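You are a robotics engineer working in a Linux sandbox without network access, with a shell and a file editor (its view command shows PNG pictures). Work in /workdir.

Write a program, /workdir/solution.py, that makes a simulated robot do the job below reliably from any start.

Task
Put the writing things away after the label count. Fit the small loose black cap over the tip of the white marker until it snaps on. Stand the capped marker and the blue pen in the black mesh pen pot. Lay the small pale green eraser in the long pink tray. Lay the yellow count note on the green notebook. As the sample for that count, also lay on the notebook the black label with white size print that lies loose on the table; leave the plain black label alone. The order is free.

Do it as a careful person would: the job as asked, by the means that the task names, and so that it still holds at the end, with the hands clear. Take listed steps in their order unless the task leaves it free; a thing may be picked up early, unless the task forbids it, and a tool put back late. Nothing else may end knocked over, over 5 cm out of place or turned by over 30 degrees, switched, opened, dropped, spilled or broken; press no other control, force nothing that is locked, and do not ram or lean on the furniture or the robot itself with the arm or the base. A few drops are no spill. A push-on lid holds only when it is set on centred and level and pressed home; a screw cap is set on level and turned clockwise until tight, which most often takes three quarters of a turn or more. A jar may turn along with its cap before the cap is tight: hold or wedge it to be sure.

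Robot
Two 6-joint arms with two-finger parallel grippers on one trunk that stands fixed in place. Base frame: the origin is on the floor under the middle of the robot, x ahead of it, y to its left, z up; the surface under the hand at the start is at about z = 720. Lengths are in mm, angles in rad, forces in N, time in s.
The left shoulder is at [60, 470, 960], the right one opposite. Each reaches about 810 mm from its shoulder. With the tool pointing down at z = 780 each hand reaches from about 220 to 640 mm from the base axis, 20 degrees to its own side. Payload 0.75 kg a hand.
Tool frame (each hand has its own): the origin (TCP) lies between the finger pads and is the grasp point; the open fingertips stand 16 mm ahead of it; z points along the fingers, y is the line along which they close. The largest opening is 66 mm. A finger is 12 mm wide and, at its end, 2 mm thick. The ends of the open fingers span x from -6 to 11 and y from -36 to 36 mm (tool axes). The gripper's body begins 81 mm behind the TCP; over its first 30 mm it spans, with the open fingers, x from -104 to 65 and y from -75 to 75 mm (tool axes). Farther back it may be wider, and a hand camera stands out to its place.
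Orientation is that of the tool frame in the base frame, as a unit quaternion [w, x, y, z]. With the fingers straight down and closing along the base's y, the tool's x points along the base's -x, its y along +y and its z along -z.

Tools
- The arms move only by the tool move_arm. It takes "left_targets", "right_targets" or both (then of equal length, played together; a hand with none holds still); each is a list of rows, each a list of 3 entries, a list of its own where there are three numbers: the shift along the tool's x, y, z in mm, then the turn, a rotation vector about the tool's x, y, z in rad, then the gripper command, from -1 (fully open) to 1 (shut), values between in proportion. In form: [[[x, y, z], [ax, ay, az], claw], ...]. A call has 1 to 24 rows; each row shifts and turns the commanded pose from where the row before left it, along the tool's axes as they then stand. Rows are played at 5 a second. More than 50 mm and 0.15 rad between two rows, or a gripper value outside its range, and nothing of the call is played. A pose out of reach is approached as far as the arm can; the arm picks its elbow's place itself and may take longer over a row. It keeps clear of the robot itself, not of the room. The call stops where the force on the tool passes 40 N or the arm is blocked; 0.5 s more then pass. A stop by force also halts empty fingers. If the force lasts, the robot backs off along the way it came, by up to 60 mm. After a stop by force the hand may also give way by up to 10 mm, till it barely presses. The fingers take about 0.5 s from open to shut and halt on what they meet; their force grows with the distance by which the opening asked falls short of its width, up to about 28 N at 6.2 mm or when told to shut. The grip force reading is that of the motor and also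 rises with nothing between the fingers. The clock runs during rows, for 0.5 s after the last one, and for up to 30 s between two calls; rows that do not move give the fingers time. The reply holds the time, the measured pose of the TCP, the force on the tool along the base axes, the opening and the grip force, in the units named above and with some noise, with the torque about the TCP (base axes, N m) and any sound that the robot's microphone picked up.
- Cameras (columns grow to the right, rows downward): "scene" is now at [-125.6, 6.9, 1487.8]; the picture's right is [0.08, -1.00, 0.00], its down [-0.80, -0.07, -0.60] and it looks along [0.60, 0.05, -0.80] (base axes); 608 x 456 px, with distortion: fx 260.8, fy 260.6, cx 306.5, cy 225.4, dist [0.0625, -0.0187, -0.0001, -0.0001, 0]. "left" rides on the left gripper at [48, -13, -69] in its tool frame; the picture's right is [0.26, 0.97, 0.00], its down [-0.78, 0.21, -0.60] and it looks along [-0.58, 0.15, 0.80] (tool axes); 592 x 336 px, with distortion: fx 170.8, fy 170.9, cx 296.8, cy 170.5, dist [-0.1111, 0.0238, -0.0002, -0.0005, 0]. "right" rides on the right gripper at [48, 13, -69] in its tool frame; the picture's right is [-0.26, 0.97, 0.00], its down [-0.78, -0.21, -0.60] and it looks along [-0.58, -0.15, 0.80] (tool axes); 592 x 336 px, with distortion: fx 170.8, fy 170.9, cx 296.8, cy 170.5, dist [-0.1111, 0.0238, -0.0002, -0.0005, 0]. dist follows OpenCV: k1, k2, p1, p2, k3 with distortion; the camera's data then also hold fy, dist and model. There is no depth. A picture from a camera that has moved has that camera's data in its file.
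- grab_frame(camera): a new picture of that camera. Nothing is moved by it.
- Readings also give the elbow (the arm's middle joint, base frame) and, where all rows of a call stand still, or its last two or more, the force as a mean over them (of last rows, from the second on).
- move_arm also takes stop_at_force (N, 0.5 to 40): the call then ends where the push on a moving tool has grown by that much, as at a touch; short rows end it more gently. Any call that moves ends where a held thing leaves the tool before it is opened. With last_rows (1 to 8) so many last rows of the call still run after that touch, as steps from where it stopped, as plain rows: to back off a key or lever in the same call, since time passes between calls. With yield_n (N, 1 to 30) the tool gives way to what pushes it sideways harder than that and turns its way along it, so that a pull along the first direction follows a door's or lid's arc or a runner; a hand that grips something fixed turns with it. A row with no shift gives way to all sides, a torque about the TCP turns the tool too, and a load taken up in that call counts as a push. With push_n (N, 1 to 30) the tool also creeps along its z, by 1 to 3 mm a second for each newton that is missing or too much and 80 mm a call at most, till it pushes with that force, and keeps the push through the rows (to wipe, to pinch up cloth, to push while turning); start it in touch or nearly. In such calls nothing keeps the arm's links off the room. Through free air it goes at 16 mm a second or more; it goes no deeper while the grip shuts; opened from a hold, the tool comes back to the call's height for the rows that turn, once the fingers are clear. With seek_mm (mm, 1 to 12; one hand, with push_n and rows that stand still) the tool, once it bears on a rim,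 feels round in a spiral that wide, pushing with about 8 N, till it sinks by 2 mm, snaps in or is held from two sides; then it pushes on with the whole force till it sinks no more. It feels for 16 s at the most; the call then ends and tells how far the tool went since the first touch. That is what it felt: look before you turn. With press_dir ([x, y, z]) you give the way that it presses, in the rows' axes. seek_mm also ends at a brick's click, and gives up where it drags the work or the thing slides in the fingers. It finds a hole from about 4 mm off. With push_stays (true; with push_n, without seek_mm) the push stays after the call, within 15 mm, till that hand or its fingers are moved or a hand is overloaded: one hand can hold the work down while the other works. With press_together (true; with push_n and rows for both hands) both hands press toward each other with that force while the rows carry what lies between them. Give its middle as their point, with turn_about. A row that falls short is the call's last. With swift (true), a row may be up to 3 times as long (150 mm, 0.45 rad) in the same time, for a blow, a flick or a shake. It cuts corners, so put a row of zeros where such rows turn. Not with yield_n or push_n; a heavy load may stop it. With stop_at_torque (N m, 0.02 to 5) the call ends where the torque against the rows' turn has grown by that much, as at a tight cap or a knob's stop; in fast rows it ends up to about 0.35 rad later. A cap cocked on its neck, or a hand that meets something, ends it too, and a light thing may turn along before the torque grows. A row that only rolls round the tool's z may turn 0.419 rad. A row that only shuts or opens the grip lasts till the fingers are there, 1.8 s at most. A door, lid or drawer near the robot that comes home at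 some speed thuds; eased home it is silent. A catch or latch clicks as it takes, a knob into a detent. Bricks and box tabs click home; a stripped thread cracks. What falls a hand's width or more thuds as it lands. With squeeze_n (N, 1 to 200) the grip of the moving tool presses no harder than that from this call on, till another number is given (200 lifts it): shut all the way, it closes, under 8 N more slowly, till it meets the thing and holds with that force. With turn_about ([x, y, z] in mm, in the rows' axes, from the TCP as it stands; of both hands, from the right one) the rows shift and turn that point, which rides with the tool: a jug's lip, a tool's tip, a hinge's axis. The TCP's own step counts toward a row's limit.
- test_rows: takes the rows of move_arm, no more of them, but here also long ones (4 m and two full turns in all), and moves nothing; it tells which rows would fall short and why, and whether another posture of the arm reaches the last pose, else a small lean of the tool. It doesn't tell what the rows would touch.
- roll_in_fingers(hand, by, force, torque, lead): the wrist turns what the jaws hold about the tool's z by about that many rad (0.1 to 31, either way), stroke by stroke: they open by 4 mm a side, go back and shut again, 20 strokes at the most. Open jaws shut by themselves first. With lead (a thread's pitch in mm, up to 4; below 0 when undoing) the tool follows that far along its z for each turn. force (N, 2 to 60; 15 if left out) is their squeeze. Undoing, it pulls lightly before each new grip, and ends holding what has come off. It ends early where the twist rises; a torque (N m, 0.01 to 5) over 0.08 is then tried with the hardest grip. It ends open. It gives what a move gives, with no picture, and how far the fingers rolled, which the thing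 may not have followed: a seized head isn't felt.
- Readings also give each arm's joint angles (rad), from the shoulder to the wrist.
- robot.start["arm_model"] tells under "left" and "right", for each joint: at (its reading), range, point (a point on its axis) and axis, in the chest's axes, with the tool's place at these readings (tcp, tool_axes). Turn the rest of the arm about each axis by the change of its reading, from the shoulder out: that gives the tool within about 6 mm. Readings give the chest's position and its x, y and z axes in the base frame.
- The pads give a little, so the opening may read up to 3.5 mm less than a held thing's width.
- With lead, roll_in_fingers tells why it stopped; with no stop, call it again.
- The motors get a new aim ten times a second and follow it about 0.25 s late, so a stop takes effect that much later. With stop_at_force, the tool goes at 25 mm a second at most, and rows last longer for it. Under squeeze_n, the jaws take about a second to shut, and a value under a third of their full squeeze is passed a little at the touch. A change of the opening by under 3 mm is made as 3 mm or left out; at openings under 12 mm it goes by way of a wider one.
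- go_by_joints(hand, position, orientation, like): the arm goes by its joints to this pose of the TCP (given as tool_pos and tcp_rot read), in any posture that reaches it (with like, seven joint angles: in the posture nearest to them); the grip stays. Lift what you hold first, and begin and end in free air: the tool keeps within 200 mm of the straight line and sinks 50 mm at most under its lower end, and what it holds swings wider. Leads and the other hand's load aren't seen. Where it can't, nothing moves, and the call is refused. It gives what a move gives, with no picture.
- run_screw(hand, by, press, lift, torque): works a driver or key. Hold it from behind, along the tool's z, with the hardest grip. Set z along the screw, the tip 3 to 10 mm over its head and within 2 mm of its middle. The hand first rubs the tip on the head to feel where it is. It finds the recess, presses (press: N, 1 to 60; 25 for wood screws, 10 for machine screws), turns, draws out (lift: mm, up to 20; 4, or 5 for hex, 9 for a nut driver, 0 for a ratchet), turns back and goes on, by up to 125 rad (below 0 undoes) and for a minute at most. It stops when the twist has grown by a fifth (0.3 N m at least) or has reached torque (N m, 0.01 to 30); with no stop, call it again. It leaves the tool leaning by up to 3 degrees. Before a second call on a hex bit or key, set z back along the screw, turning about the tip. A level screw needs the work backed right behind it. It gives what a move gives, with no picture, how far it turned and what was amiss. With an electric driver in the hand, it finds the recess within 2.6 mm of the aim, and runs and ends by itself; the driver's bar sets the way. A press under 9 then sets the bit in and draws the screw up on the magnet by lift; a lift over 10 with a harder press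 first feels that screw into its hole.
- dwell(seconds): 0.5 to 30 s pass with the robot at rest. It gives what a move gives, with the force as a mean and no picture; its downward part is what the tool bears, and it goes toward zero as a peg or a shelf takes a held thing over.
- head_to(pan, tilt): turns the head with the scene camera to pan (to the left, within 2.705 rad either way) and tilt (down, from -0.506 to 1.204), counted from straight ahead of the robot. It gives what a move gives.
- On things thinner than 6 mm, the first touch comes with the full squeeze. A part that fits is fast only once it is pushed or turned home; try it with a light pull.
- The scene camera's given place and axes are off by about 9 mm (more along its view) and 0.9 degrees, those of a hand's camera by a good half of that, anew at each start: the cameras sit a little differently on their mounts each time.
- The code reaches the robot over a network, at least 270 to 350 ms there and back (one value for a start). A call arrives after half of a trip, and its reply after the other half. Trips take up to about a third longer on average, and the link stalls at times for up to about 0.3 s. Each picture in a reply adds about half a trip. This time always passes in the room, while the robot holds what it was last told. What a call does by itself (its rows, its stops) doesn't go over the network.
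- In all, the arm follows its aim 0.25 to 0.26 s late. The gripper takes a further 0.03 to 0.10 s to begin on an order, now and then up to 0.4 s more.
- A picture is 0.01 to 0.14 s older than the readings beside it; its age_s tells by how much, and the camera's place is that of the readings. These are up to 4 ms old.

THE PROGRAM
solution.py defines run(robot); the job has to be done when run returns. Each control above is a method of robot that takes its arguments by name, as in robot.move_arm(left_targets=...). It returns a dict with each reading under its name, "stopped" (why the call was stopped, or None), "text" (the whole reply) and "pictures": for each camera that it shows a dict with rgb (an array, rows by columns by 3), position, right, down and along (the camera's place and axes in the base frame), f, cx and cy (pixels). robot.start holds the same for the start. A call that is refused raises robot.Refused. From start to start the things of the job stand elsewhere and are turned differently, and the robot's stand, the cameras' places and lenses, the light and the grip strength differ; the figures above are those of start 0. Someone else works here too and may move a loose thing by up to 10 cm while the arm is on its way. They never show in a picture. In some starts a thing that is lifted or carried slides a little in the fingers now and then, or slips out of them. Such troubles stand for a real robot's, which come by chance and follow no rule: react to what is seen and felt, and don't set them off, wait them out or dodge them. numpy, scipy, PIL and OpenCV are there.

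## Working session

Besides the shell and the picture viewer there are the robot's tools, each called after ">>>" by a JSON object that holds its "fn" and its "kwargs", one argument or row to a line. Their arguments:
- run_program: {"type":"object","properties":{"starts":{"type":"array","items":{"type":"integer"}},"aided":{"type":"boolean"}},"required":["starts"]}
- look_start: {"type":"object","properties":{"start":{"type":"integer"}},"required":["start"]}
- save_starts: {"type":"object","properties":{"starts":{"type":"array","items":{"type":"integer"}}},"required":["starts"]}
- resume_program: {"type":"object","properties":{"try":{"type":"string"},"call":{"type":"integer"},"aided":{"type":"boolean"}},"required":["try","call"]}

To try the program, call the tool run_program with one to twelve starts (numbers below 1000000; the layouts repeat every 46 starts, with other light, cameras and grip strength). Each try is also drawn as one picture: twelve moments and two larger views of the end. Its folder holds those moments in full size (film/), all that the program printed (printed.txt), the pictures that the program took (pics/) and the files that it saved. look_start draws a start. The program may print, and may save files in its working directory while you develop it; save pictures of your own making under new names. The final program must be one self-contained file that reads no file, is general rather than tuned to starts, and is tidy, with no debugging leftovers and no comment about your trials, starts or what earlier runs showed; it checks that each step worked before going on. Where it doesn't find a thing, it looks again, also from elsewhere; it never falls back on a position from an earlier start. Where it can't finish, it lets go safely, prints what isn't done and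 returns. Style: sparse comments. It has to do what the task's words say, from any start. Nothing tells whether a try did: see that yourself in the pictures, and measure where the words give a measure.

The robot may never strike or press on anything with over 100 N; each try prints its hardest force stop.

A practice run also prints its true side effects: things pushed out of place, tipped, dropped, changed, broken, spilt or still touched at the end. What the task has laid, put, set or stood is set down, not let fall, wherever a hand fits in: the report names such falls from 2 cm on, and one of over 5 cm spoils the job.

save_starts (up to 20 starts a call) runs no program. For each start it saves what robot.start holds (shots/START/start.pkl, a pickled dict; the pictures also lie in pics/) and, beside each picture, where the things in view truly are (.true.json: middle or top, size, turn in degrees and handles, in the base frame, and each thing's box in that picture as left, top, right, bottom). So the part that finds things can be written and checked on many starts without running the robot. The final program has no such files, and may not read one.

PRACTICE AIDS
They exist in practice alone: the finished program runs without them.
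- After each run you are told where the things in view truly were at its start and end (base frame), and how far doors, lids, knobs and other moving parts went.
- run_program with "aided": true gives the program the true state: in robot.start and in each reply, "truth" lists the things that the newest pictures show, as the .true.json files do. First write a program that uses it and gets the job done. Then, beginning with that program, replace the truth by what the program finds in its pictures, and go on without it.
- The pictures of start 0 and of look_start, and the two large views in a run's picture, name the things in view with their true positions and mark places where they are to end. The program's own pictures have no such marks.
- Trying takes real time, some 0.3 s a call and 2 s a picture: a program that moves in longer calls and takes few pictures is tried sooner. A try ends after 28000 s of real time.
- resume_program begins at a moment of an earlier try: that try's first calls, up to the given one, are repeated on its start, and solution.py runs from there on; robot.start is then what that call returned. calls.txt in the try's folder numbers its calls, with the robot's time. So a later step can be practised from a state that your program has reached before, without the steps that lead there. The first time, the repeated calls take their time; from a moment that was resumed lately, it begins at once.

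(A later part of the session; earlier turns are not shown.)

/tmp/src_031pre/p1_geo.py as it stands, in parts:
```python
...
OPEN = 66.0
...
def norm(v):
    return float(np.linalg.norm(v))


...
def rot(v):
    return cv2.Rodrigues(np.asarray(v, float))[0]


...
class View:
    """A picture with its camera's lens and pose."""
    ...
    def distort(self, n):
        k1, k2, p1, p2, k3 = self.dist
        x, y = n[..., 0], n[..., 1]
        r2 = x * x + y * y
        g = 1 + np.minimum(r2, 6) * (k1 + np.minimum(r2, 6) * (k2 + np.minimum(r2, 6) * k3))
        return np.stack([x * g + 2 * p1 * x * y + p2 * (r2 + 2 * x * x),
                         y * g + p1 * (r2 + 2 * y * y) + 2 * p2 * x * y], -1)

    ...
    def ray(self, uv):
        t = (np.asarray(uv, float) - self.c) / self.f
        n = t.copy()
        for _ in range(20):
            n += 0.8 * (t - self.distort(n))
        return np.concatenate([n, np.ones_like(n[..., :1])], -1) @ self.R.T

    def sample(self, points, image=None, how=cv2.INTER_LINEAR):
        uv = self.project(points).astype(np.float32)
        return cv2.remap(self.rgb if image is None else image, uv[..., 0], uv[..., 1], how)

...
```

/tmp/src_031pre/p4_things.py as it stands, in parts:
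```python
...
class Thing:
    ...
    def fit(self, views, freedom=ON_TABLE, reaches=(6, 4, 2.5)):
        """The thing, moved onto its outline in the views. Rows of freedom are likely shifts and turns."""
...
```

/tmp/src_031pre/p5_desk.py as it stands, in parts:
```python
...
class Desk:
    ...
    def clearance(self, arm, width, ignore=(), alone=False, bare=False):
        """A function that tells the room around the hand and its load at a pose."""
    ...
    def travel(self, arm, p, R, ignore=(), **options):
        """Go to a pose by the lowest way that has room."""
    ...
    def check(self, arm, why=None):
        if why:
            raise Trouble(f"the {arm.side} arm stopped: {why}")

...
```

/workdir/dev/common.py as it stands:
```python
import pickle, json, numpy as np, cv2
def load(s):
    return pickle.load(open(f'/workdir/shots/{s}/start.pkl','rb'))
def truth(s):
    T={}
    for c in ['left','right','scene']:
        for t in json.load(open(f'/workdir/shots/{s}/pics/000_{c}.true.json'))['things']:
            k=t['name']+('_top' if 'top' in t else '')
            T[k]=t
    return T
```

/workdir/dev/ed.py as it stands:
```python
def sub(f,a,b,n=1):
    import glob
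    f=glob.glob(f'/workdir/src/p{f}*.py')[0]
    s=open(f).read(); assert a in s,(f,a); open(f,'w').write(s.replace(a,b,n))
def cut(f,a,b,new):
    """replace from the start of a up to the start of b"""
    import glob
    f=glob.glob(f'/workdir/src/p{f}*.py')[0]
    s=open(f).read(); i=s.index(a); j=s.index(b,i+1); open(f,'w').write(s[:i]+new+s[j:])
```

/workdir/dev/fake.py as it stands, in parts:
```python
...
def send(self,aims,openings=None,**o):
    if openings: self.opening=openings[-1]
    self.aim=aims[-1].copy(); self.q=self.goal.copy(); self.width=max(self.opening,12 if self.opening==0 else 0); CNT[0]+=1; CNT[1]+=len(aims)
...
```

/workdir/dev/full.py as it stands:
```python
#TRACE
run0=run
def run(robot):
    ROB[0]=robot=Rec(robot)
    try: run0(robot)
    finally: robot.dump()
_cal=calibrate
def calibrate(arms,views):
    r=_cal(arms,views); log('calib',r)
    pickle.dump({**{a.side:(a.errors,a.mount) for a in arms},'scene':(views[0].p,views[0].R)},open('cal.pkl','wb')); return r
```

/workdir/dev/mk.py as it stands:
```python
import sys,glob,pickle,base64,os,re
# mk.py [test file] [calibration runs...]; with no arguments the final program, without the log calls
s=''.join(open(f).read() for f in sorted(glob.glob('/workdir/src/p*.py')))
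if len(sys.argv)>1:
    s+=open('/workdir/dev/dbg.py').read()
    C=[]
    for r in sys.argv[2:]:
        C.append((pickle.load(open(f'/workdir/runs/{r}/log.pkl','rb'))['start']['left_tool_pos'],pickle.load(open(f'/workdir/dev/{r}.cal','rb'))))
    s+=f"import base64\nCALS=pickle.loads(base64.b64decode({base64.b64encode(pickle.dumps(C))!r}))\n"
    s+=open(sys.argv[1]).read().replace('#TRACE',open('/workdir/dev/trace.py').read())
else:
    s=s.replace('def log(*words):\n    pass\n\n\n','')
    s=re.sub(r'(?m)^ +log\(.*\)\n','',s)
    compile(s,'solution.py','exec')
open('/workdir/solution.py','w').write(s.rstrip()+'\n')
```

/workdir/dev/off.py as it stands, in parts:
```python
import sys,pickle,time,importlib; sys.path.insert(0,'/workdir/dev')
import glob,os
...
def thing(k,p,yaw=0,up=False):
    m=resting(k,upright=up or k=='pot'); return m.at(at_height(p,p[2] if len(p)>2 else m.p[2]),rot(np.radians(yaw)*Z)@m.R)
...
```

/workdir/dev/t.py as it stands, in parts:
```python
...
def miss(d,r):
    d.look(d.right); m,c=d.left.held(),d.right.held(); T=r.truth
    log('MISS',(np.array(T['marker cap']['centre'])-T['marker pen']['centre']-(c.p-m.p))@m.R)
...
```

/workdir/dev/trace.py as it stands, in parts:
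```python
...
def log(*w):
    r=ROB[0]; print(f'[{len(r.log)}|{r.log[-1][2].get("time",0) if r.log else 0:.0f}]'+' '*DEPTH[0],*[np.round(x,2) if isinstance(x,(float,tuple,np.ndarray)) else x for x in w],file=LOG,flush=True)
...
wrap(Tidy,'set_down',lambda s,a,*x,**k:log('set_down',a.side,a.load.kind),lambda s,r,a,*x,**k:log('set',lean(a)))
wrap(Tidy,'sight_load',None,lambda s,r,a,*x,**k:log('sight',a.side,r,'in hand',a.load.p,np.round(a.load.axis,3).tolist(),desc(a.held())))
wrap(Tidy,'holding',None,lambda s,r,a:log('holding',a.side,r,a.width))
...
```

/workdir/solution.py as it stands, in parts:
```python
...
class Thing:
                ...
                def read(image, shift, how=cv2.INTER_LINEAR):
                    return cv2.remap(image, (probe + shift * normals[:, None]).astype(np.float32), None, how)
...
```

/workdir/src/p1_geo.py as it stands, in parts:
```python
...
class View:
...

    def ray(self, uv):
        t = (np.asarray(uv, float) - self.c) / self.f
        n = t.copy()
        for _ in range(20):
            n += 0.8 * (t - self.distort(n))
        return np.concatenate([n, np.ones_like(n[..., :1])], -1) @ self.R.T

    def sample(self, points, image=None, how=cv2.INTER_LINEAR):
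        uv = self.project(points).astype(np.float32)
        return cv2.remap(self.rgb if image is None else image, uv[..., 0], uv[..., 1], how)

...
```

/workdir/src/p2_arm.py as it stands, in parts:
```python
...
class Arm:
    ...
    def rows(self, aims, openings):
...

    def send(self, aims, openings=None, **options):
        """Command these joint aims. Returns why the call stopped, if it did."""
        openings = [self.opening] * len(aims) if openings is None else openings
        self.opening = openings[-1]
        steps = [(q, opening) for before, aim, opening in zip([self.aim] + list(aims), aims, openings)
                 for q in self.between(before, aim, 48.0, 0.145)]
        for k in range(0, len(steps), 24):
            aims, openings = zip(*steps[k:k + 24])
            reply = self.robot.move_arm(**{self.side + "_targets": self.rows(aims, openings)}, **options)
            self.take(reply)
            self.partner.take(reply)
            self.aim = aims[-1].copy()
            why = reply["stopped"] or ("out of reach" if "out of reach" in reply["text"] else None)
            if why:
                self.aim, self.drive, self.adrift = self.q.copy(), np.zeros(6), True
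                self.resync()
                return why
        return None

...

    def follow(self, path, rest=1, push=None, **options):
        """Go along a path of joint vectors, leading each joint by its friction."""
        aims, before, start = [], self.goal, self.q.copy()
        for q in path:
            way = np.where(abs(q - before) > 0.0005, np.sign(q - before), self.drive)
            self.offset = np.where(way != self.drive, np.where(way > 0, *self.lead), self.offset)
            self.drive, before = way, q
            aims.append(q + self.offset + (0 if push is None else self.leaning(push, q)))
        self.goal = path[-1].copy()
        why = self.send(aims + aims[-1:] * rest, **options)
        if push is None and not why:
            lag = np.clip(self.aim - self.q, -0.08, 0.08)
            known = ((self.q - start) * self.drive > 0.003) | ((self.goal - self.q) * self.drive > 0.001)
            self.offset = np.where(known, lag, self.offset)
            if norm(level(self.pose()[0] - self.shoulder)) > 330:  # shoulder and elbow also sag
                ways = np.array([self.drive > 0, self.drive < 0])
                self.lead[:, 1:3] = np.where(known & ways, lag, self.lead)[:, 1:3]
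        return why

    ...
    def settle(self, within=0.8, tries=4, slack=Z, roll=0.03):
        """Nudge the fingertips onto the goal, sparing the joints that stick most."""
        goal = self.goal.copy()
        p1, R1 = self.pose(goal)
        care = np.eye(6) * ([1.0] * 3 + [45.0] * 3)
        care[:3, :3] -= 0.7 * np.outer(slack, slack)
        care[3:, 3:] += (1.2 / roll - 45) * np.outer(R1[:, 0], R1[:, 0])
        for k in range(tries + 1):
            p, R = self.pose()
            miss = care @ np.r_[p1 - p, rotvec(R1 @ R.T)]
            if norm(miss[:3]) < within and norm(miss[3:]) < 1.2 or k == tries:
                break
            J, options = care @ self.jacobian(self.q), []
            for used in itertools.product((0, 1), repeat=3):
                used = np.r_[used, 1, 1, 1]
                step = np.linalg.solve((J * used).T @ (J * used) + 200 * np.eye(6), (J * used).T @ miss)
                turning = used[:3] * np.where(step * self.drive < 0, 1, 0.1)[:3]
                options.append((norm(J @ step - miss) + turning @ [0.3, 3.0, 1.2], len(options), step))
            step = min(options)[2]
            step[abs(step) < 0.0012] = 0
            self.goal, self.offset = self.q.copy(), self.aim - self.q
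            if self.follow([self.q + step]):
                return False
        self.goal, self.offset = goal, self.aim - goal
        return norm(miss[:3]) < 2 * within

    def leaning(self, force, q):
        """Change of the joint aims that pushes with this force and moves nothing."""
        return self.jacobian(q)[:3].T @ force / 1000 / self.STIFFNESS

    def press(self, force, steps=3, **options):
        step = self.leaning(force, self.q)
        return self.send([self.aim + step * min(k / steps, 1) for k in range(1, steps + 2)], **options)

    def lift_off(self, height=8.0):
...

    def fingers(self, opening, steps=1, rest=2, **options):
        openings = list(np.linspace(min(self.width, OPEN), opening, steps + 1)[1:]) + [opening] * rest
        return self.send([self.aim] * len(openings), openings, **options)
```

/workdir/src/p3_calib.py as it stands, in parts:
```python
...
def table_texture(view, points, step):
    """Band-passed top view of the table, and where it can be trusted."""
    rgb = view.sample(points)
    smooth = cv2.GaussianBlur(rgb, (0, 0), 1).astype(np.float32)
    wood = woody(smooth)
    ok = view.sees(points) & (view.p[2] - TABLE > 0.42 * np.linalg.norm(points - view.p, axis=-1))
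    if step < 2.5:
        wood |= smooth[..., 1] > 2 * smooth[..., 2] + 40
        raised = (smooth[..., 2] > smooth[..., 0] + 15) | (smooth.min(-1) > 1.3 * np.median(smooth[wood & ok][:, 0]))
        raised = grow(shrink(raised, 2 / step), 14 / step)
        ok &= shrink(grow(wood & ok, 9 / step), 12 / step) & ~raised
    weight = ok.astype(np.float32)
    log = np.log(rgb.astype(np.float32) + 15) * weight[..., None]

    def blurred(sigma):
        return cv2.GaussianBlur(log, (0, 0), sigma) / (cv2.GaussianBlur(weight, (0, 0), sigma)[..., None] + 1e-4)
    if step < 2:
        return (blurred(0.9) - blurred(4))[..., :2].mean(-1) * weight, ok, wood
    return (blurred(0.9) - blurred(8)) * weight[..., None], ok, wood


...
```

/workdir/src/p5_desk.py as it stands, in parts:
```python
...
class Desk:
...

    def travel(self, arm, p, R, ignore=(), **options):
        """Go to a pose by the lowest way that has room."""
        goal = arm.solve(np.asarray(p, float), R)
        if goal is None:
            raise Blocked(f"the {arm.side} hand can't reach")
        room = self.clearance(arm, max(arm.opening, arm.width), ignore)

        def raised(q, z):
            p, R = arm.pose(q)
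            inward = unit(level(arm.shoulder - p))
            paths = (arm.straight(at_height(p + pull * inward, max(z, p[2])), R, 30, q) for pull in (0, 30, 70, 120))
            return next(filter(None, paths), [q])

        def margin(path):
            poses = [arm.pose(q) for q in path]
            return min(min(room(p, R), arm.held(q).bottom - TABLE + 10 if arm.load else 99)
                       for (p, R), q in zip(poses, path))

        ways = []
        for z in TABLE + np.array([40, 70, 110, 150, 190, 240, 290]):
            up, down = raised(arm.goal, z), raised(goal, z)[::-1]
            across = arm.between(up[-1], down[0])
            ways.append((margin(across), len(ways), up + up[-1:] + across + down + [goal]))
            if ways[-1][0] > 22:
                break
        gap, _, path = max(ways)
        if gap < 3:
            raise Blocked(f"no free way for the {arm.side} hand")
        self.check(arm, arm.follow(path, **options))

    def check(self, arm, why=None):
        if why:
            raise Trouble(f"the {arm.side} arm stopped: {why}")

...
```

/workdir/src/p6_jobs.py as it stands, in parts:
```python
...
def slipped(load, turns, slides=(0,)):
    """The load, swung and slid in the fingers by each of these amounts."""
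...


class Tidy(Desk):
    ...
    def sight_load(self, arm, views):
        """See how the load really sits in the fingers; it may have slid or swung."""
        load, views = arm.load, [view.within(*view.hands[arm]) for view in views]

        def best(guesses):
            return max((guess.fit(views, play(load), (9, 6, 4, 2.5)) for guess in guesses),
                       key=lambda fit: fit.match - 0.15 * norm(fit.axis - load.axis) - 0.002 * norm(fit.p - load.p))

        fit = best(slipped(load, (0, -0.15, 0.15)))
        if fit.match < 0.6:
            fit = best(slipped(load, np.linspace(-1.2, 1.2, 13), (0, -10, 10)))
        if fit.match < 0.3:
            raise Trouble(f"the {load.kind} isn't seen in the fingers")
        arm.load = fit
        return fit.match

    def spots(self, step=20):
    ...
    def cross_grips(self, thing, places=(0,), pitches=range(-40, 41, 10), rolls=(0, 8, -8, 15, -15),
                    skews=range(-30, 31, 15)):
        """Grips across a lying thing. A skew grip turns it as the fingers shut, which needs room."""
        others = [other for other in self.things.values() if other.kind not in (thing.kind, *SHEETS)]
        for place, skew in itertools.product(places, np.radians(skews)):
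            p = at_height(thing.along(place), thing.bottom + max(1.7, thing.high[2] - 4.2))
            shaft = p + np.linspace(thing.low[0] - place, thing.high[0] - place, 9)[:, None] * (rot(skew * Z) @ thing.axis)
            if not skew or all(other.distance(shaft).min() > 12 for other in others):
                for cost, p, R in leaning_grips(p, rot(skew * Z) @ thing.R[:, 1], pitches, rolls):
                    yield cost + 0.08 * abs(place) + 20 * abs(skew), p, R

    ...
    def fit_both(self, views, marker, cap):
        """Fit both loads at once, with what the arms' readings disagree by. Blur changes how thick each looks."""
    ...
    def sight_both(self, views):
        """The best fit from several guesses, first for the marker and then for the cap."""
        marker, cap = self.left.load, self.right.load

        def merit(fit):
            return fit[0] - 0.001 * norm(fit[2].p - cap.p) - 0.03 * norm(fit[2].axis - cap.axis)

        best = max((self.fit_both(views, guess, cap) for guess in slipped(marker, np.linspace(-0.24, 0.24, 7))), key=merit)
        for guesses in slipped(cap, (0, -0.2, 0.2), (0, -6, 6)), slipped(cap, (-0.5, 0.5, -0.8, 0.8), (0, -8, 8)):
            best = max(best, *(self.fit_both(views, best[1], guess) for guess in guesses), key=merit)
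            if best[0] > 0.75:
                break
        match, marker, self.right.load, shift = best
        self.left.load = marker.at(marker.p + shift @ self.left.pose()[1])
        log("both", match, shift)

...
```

```bash
cd /workdir; cat > /tmp/e9.py <<'EOF'
import sys; sys.path.insert(0,'/workdir/dev')
from ed import *
cut(1,"    def ray(self, uv):","    def sample(self","")
sub(5,"def travel(self, arm, p, R, ignore=(), **options):","def travel(self, arm, p, R):")
sub(5,"room = self.clearance(arm, max(arm.opening, arm.width), ignore)","room = self.clearance(arm, max(arm.opening, arm.width))")
sub(5,"arm.follow(path, **options))","arm.follow(path))")
sub(5,"def check(self, arm, why=None):","def check(self, arm, why):")
sub(2,'''            if self.follow([self.q + step]):
                return False
        self.goal, self.offset = goal, self.aim - goal
        return norm(miss[:3]) < 2 * within
''','''            if self.follow([self.q + step]):
                return
        self.goal, self.offset = goal, self.aim - goal
''')
sub(2,'''    def press(self, force, steps=3, **options):
        step = self.leaning(force, self.q)
        return self.send([self.aim + step * min(k / steps, 1) for k in range(1, steps + 2)], **options)
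''','''    def press(self, force):
        step = self.leaning(force, self.q)
        self.send([self.aim + step * share for share in (1 / 3, 2 / 3, 1, 1)])
''')
sub(2,'''    def fingers(self, opening, steps=1, rest=2, **options):
        openings = list(np.linspace(min(self.width, OPEN), opening, steps + 1)[1:]) + [opening] * rest
        return self.send([self.aim] * len(openings), openings, **options)
''','''    def fingers(self, opening, steps=1):
        openings = list(np.linspace(min(self.width, OPEN), opening, steps + 1)[1:]) + [opening] * 2
        self.send([self.aim] * len(openings), openings)
''')
sub(2,"def send(self, aims, openings=None, **options):","def send(self, aims, openings=None):")
sub(2,'''self.rows(aims, openings)}, **options)''','''self.rows(aims, openings)})''')
sub(2,"def follow(self, path, rest=1, push=None, **options):","def follow(self, path, rest=1, push=None):")
sub(2,"why = self.send(aims + aims[-1:] * rest, **options)","why = self.send(aims + aims[-1:] * rest)")
sub(6,'''        arm.load = fit
        return fit.match
''','''        arm.load = fit
''')
sub(6,'''        match, marker, self.right.load, shift = best
''','''        _, marker, self.right.load, shift = best
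''')
sub(6,'log("both", match, shift)','log("both", best[0], shift)')
sub(6,'''            shaft = p + np.linspace(thing.low[0] - place, thing.high[0] - place, 9)[:, None] * (rot(skew * Z) @ thing.axis)
''','''            shaft = p + np.outer(np.linspace(thing.low[0], thing.high[0], 9) - place, rot(skew * Z) @ thing.axis)
''')
sub(6,'''        best = max((self.fit_both(views, guess, cap) for guess in slipped(marker, np.linspace(-0.24, 0.24, 7))), key=merit)
''','''        guesses = slipped(marker, np.linspace(-0.24, 0.24, 7))
        best = max((self.fit_both(views, guess, cap) for guess in guesses), key=merit)
''')
sub(3,"    log = np.log(rgb.astype","    shade = np.log(rgb.astype")
sub(3,"cv2.GaussianBlur(log, (0, 0)","cv2.GaussianBlur(shade, (0, 0)")
EOF
python3 /tmp/e9.py; grep -n "stop_at\|yield_n\|push_n\|squeeze" src/*.py; grep -n "\.line(.*=\|\.follow(.*=" src/*.py | grep -o "[a-z_]*=" | sort | uniq -c
sed -i "s/log('sight',a.side,r,/log('sight',a.side,a.load.match,/" dev/trace.py
cat >> dev/off.py <<'EOF'
def _ray(self, uv):
    t = (np.asarray(uv, float) - self.c) / self.f
    n = t.copy()
    for _ in range(20):
        n += 0.8 * (t - self.distort(n))
    return np.concatenate([n, np.ones_like(n[..., :1])], -1) @ self.R.T
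View.ray=_ray
EOF
awk 'length>120{print FILENAME":"FNR": "length}' src/*.py
cd dev; (OMP_NUM_THREADS=1 timeout 570 python3 fake.py $(seq 0 19) > /tmp/f1.txt 2>&1 &); OMP_NUM_THREADS=1 timeout 570 python3 fake.py $(seq 20 39) > /tmp/f2.txt 2>&1; sleep 10; cat /tmp/f1.txt /tmp/f2.txt | cut -c1-250
```

```text
      1 =
      4 push=
      2 rest=
     14 step=
0 r:eras(p0 r0 s0 g32) eras! slide l:labe(p0 r0 s90 g32) labe! r:mark(p-10 r0 s0 g31) lay-r l:mark(p-10 r0 s0 g25) r:cap(p0 r0 s0 g48) capp! l:pen(p0 r0 s0 g32) pen! slide l:note(p0 r0 s90 g32) note!  [107, 1073] 7
1 r:eras(p10 r0 s-0 g30) eras! slide l:labe(p0 r0 s90 g25) labe! l:mark(p20 r0 s0 g27) r:cap(p24 r0 s0 g15) capp! l:pen(p20 r-8 s0 g16) pen! slide l:note(p0 r0 s90 g32) note!  [95, 940] 9
2 r:eras(p10 r0 s0 g15) eras! slide l:labe(p0 r0 s90 g32) labe! l:mark(p0 r0 s0 g31) r:cap(p0 r0 s0 g41) capp! l:pen(p-10 r-8 s0 g18) pen! l:note(p0 r0 s0 g17) note!  [89, 852] 4
3 r:eras(p20 r0 s0 g13) eras! slide l:labe(p0 r0 s90 g32) labe! l:mark(p0 r0 s0 g31) r:cap(p0 r0 s0 g35) capp! l:pen(p0 r0 s-0 g23) pen! l:note(p0 r0 s-0 g25) note!  [89, 909] 4
label: there is no way to slide the label
4 r:eras(p-40 r0 s-0 g3) eras! slide l:mark(p0 r0 s0 g31) r:cap(p8 r-6 s0 g5) capp! r:pen(p30 r0 s0 g19) lay-r l:pen(p0 r0 s-0 g32) pen! l:note(p0 r0 s0 g17) note! slide l:labe(p0 r0 s90 g14) labe!  [109, 1081] 18
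5 r:eras(p0 r0 s-0 g22) eras! slide l:labe(p0 r0 s90 g32) labe! l:mark(p0 r0 s0 g31) r:cap(p0 r0 s0 g45) capp! l:pen(p20 r0 s0 g19) pen! l:note(p0 r0 s0 g17) note!  [89, 874] 4
6 r:eras(p-20 r0 s-90 g19) eras! slide l:labe(p0 r0 s90 g31) labe! l:mark(p20 r8 s0 g24) r:cap(p0 r0 s0 g26) capp! l:pen(p0 r0 s0 g22) pen! slide l:note(p0 r0 s90 g32) note!  [95, 912] 7
7 r:eras(p0 r0 s0 g20) eras! slide slide l:labe(p0 r0 s90 g31) labe! r:mark(p-20 r0 s0 g17) lay-r l:mark(p0 r0 s0 g32) r:cap(p0 r0 s0 g46) capp! r:pen(p0 r0 s0 g32) lay-r l:pen(p0 r0 s-0 g32) pen! slide l:note(p0 r0 s90 g32) note!  [123, 1182] 8
label: there is no way to slide the label
8 r:eras(p-10 r0 s0 g18) eras! slide r:mark(p-10 r0 s0 g31) lay-r l:mark(p0 r0 s0 g27) r:cap(p-8 r0 s0 g20) capp! l:pen(p10 r0 s0 g23) pen! slide l:note(p0 r0 s90 g32) note! slide l:labe(p0 r0 s90 g31) labe!  [115, 1115] 8
9 r:eras(p0 r0 s15 g7) eras! slide l:labe(p0 r0 s90 g20) labe! l:mark(p0 r0 s0 g31) r:cap(p0 r0 s0 g31) capp! l:pen(p10 r0 s-0 g30) pen! l:note(p0 r0 s0 g17) note!  [89, 920] 6
10 r:eras(p0 r0 s-0 g31) eras! slide l:labe(p0 r0 s90 g32) labe! l:mark(p20 r8 s0 g24) r:cap(p0 r0 s0 g15) capp! l:pen(p0 r0 s-0 g32) pen! slide l:note(p0 r0 s90 g32) note!  [95, 877] 6
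11 r:eras(p10 r0 s0 g25) eras! slide slide slide l:labe(p0 r0 s90 g31) labe! r:mark(p-10 r0 s0 g31) lay-r l:mark(p0 r0 s0 g32) r:cap(p8 r0 s0 g15) capp! r:pen(p0 r0 s0 g32) lay-r l:pen(p0 r0 s-0 g32) pen! slide l:note(p0 r0 s90 g32) note!  [129, 1153
12 r:eras(p30 r0 s-0 g18) eras! slide l:labe(p0 r0 s90 g25) labe! l:mark(p20 r0 s0 g27) r:cap(p0 r0 s0 g32) capp! l:pen(p30 r0 s-0 g23) lay-l l:pen(p0 r0 s-0 g21) pen! slide l:note(p0 r0 s90 g32) note!  [105, 983] 7
13 r:eras(p20 r0 s-0 g26) eras! slide l:labe(p0 r0 s90 g32) labe! r:mark(p-10 r0 s0 g31) lay-r l:mark(p0 r0 s0 g32) r:cap(p0 r0 s0 g15) capp! r:pen(p0 r0 s-0 g32) lay-r l:pen(p0 r0 s-0 g32) pen! slide l:note(p0 r0 s90 g32) note!  [117, 1100] 7
14 r:eras(p-10 r0 s0 g15) eras! slide l:labe(p0 r0 s90 g12) labe! l:mark(p0 r0 s0 g31) r:cap(p-8 r0 s0 g22) capp! l:pen(p20 r0 s-0 g15) pen! l:note(p0 r0 s-0 g25) note!  [89, 892] 5
15 r:eras(p-10 r0 s0 g13) eras! slide l:labe(p0 r0 s90 g19) labe! l:mark(p20 r8 s0 g24) r:cap(p0 r0 s0 g19) capp! r:pen(p10 r0 s0 g18) lay-r l:pen(p0 r0 s-0 g21) pen! slide l:note(p0 r0 s90 g32) note!  [105, 957] 7
label: there is no way to slide the label
16 r:eras(p-20 r0 s0 g20) eras! slide l:mark(p20 r8 s0 g21) r:cap(p0 r0 s0 g45) capp! r:pen(p0 r0 s-0 g18) lay-r l:pen(p0 r0 s0 g24) pen! slide l:note(p0 r0 s90 g21) note! slide l:labe(p0 r0 s90 g24) labe!  [115, 1128] 8
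label: there is no way to slide the label
17 r:eras(p0 r8 s0 g11) eras! slide l:mark(p20 r0 s0 g27) r:cap(p0 r0 s0 g24) capp! l:pen(p20 r0 s-0 g26) pen! slide l:note(p0 r0 s90 g32) note! slide l:labe(p0 r0 s90 g32) labe!  [105, 998] 8
18 r:eras(p10 r0 s-0 g29) eras! slide l:labe(p0 r0 s90 g31) labe! r:mark(p-10 r0 s0 g31) lay-r l:mark(p0 r0 s0 g23) r:cap(p0 r0 s0 g17) capp! l:pen(p20 r0 s0 g13) pen! slide l:note(p0 r0 s90 g32) note!  [107, 1043] 8
19 r:eras(p30 r8 s-0 g13) eras! slide l:labe(p0 r0 s90 g25) labe! r:mark(p-10 r0 s0 g31) lay-r l:mark(p0 r8 s-0 g14) r:cap(p24 r0 s0 g23) capp! l:pen(p0 r0 s0 g20) pen! slide l:note(p0 r0 s-0 g32) note!  [107, 1103] 8
20 r:eras(p10 r0 s0 g18) eras! slide l:labe(p0 r0 s90 g21) labe! l:mark(p20 r8 s0 g24) r:cap(p0 r0 s0 g45) capp! r:pen(p29 r-15 s-14 g12) lay-r l:pen(p0 r0 s-0 g31) pen! slide l:note(p0 r0 s90 g32) note!  [105, 1025] 24
label: there is no way to slide the label
21 r:eras(p-20 r0 s-0 g25) eras! slide r:mark(p-10 r0 s0 g31) lay-r l:mark(p0 r0 s0 g32) r:cap(p0 r0 s0 g23) capp! l:pen(p10 r8 s0 g15) pen! slide l:note(p0 r0 s90 g32) note! slide l:labe(p0 r0 s90 g31) labe!  [115, 1142] 9
22 r:eras(p0 r0 s-0 g12) eras! slide l:labe(p0 r0 s90 g32) labe! r:mark(p-10 r0 s0 g31) lay-r l:mark(p0 r0 s0 g32) r:cap(p0 r0 s0 g15) capp! l:pen(p-10 r0 s-0 g30) pen! slide l:note(p0 r0 s90 g26) note!  [107, 1061] 9
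23 r:eras(p-10 r-8 s-0 g5) eras! slide l:labe(p0 r0 s90 g30) labe! l:mark(p20 r0 s0 g27) r:cap(p0 r0 s0 g22) capp! l:pen(p20 r0 s0 g14) pen! slide l:note(p0 r0 s90 g32) note!  [95, 908] 9
24 r:eras(p10 r0 s-0 g15) eras! slide slide l:labe(p0 r0 s90 g32) labe! r:mark(p-10 r0 s0 g31) lay-r l:mark(p0 r0 s0 g27) r:cap(p0 r0 s0 g48) capp! l:pen(p0 r0 s0 g19) pen! slide l:note(p0 r0 s90 g32) note!  [113, 1119] 7
25 r:eras(p-10 r0 s-0 g17) eras! slide l:labe(p0 r0 s90 g25) labe! r:mark(p-10 r0 s0 g31) lay-r l:mark(p0 r0 s-0 g32) r:cap(p-8 r0 s0 g21) capp! l:pen(p0 r-8 s-0 g15) pen! slide l:note(p0 r0 s90 g32) note!  [107, 1056] 8
26 r:eras(p0 r0 s-0 g32) eras! slide l:labe(p0 r0 s90 g25) labe! l:mark(p20 r0 s0 g27) r:cap(p0 r0 s0 g32) capp! l:pen(p19 r-15 s14 g13) lay-l l:pen(p0 r0 s0 g31) pen! slide l:note(p0 r0 s90 g32) note!  [105, 930] 17
label: there is no way to slide the label
27 r:eras(p0 r0 s-0 g18) eras! slide r:mark(p-10 r0 s0 g31) lay-r l:mark(p0 r0 s0 g32) r:cap(p0 r0 s0 g48) capp! l:pen(p0 r0 s-0 g29) pen! slide l:note(p0 r0 s90 g32) note! slide l:labe(p0 r0 s90 g32) labe!  [115, 1082] 7
28 r:eras(p10 r-8 s-0 g5) eras! slide l:labe(p0 r0 s90 g25) labe! l:mark(p20 r0 s0 g27) r:cap(p0 r0 s0 g17) capp! l:pen(p0 r0 s0 g32) pen! slide l:note(p0 r0 s90 g32) note!  [95, 912] 10
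29 r:eras(p10 r0 s0 g30) eras! slide l:labe(p0 r0 s-90 g25) labe! l:mark(p0 r0 s0 g21) r:cap(p-8 r0 s0 g21) capp! l:pen(p20 r0 s-0 g18) lay-l l:pen(p0 r0 s-0 g27) pen! l:note(p0 r0 s-0 g16) note!  [99, 977] 7
30 r:eras(p-10 r0 s0 g15) eras! slide l:labe(p0 r0 s90 g32) labe! r:mark(p-10 r0 s0 g31) lay-r l:mark(p0 r0 s-0 g31) r:cap(p0 r0 s0 g42) capp! l:pen(p0 r0 s-0 g25) pen! slide l:note(p0 r0 s90 g32) note!  [108, 1055] 7
31 r:eras(p0 r0 s-0 g32) eras! slide l:labe(p0 r0 s90 g32) labe! l:mark(p20 r8 s0 g24) r:cap(p24 r0 s0 g23) capp! l:pen(p0 r0 s-0 g32) pen! slide l:note(p0 r0 s90 g32) note!  [95, 916] 6
32 r:eras(p10 r0 s-0 g27) eras! slide l:labe(p0 r0 s90 g31) labe! r:mark(p-10 r0 s0 g31) lay-r l:mark(p-10 r0 s0 g25) r:cap(p0 r0 s0 g28) capp! l:pen(p0 r0 s0 g32) pen! slide l:note(p0 r0 s90 g30) note!  [107, 1035] 7
33 r:eras(p-20 r0 s-0 g23) eras! slide l:labe(p0 r0 s90 g24) labe! l:mark(p20 r8 s0 g23) r:cap(p0 r0 s0 g21) capp! l:pen(p10 r0 s0 g29) pen! slide l:note(p0 r0 s90 g32) note!  [95, 944] 8
34 r:eras(p-10 r0 s-0 g11) eras! slide l:labe(p0 r0 s90 g21) labe! l:mark(p20 r8 s0 g24) r:cap(p0 r0 s0 g17) capp! l:pen(p0 r0 s0 g32) pen! slide l:note(p0 r0 s90 g32) note!  [95, 925] 8
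35 r:eras(p10 r0 s-0 g11) eras! slide l:labe(p0 r0 s90 g30) labe! r:mark(p-10 r0 s0 g31) lay-r l:mark(p0 r0 s0 g27) r:cap(p0 r0 s0 g48) capp! l:pen(p10 r0 s-0 g20) pen! slide l:note(p0 r0 s90 g32) note!  [107, 1006] 6
36 r:eras(p-20 r8 s0 g18) eras! slide l:labe(p0 r0 s90 g25) labe! l:mark(p20 r0 s0 g27) r:cap(p0 r0 s0 g19) capp! r:pen(p-40 r0 s0 g20) lay-r l:pen(p0 r0 s-0 g27) pen! slide l:note(p0 r0 s90 g32) note!  [105, 1066] 9
37 r:eras(p-10 r0 s0 g11) eras! slide l:labe(p0 r0 s90 g30) labe! l:mark(p0 r0 s0 g31) r:cap(p0 r0 s0 g45) capp! l:pen(p20 r-8 s-0 g14) pen! l:note(p0 r0 s0 g17) note!  [89, 854] 5
38 r:eras(p29 r15 s14 g7) eras! slide l:labe(p0 r0 s90 g32) labe! l:mark(p0 r0 s0 g31) r:cap(p0 r0 s0 g45) capp! l:pen(p0 r0 s-0 g32) pen! l:note(p0 r0 s0 g17) note!  [89, 858] 13
39 r:eras(p30 r0 s-0 g16) eras! slide l:labe(p0 r0 s90 g30) labe! l:mark(p20 r8 s0 g24) r:cap(p0 r0 s0 g44) capp! l:pen(p-10 r0 s0 g12) pen! slide l:note(p0 r0 s90 g32) note!  [95, 944] 7
```

```bash
cd /workdir; cp -r src /tmp/src_031; python3 dev/mk.py dev/full.py; python3 -c "compile(open('solution.py').read(),'s','exec')"
```

```text
(no output)
```

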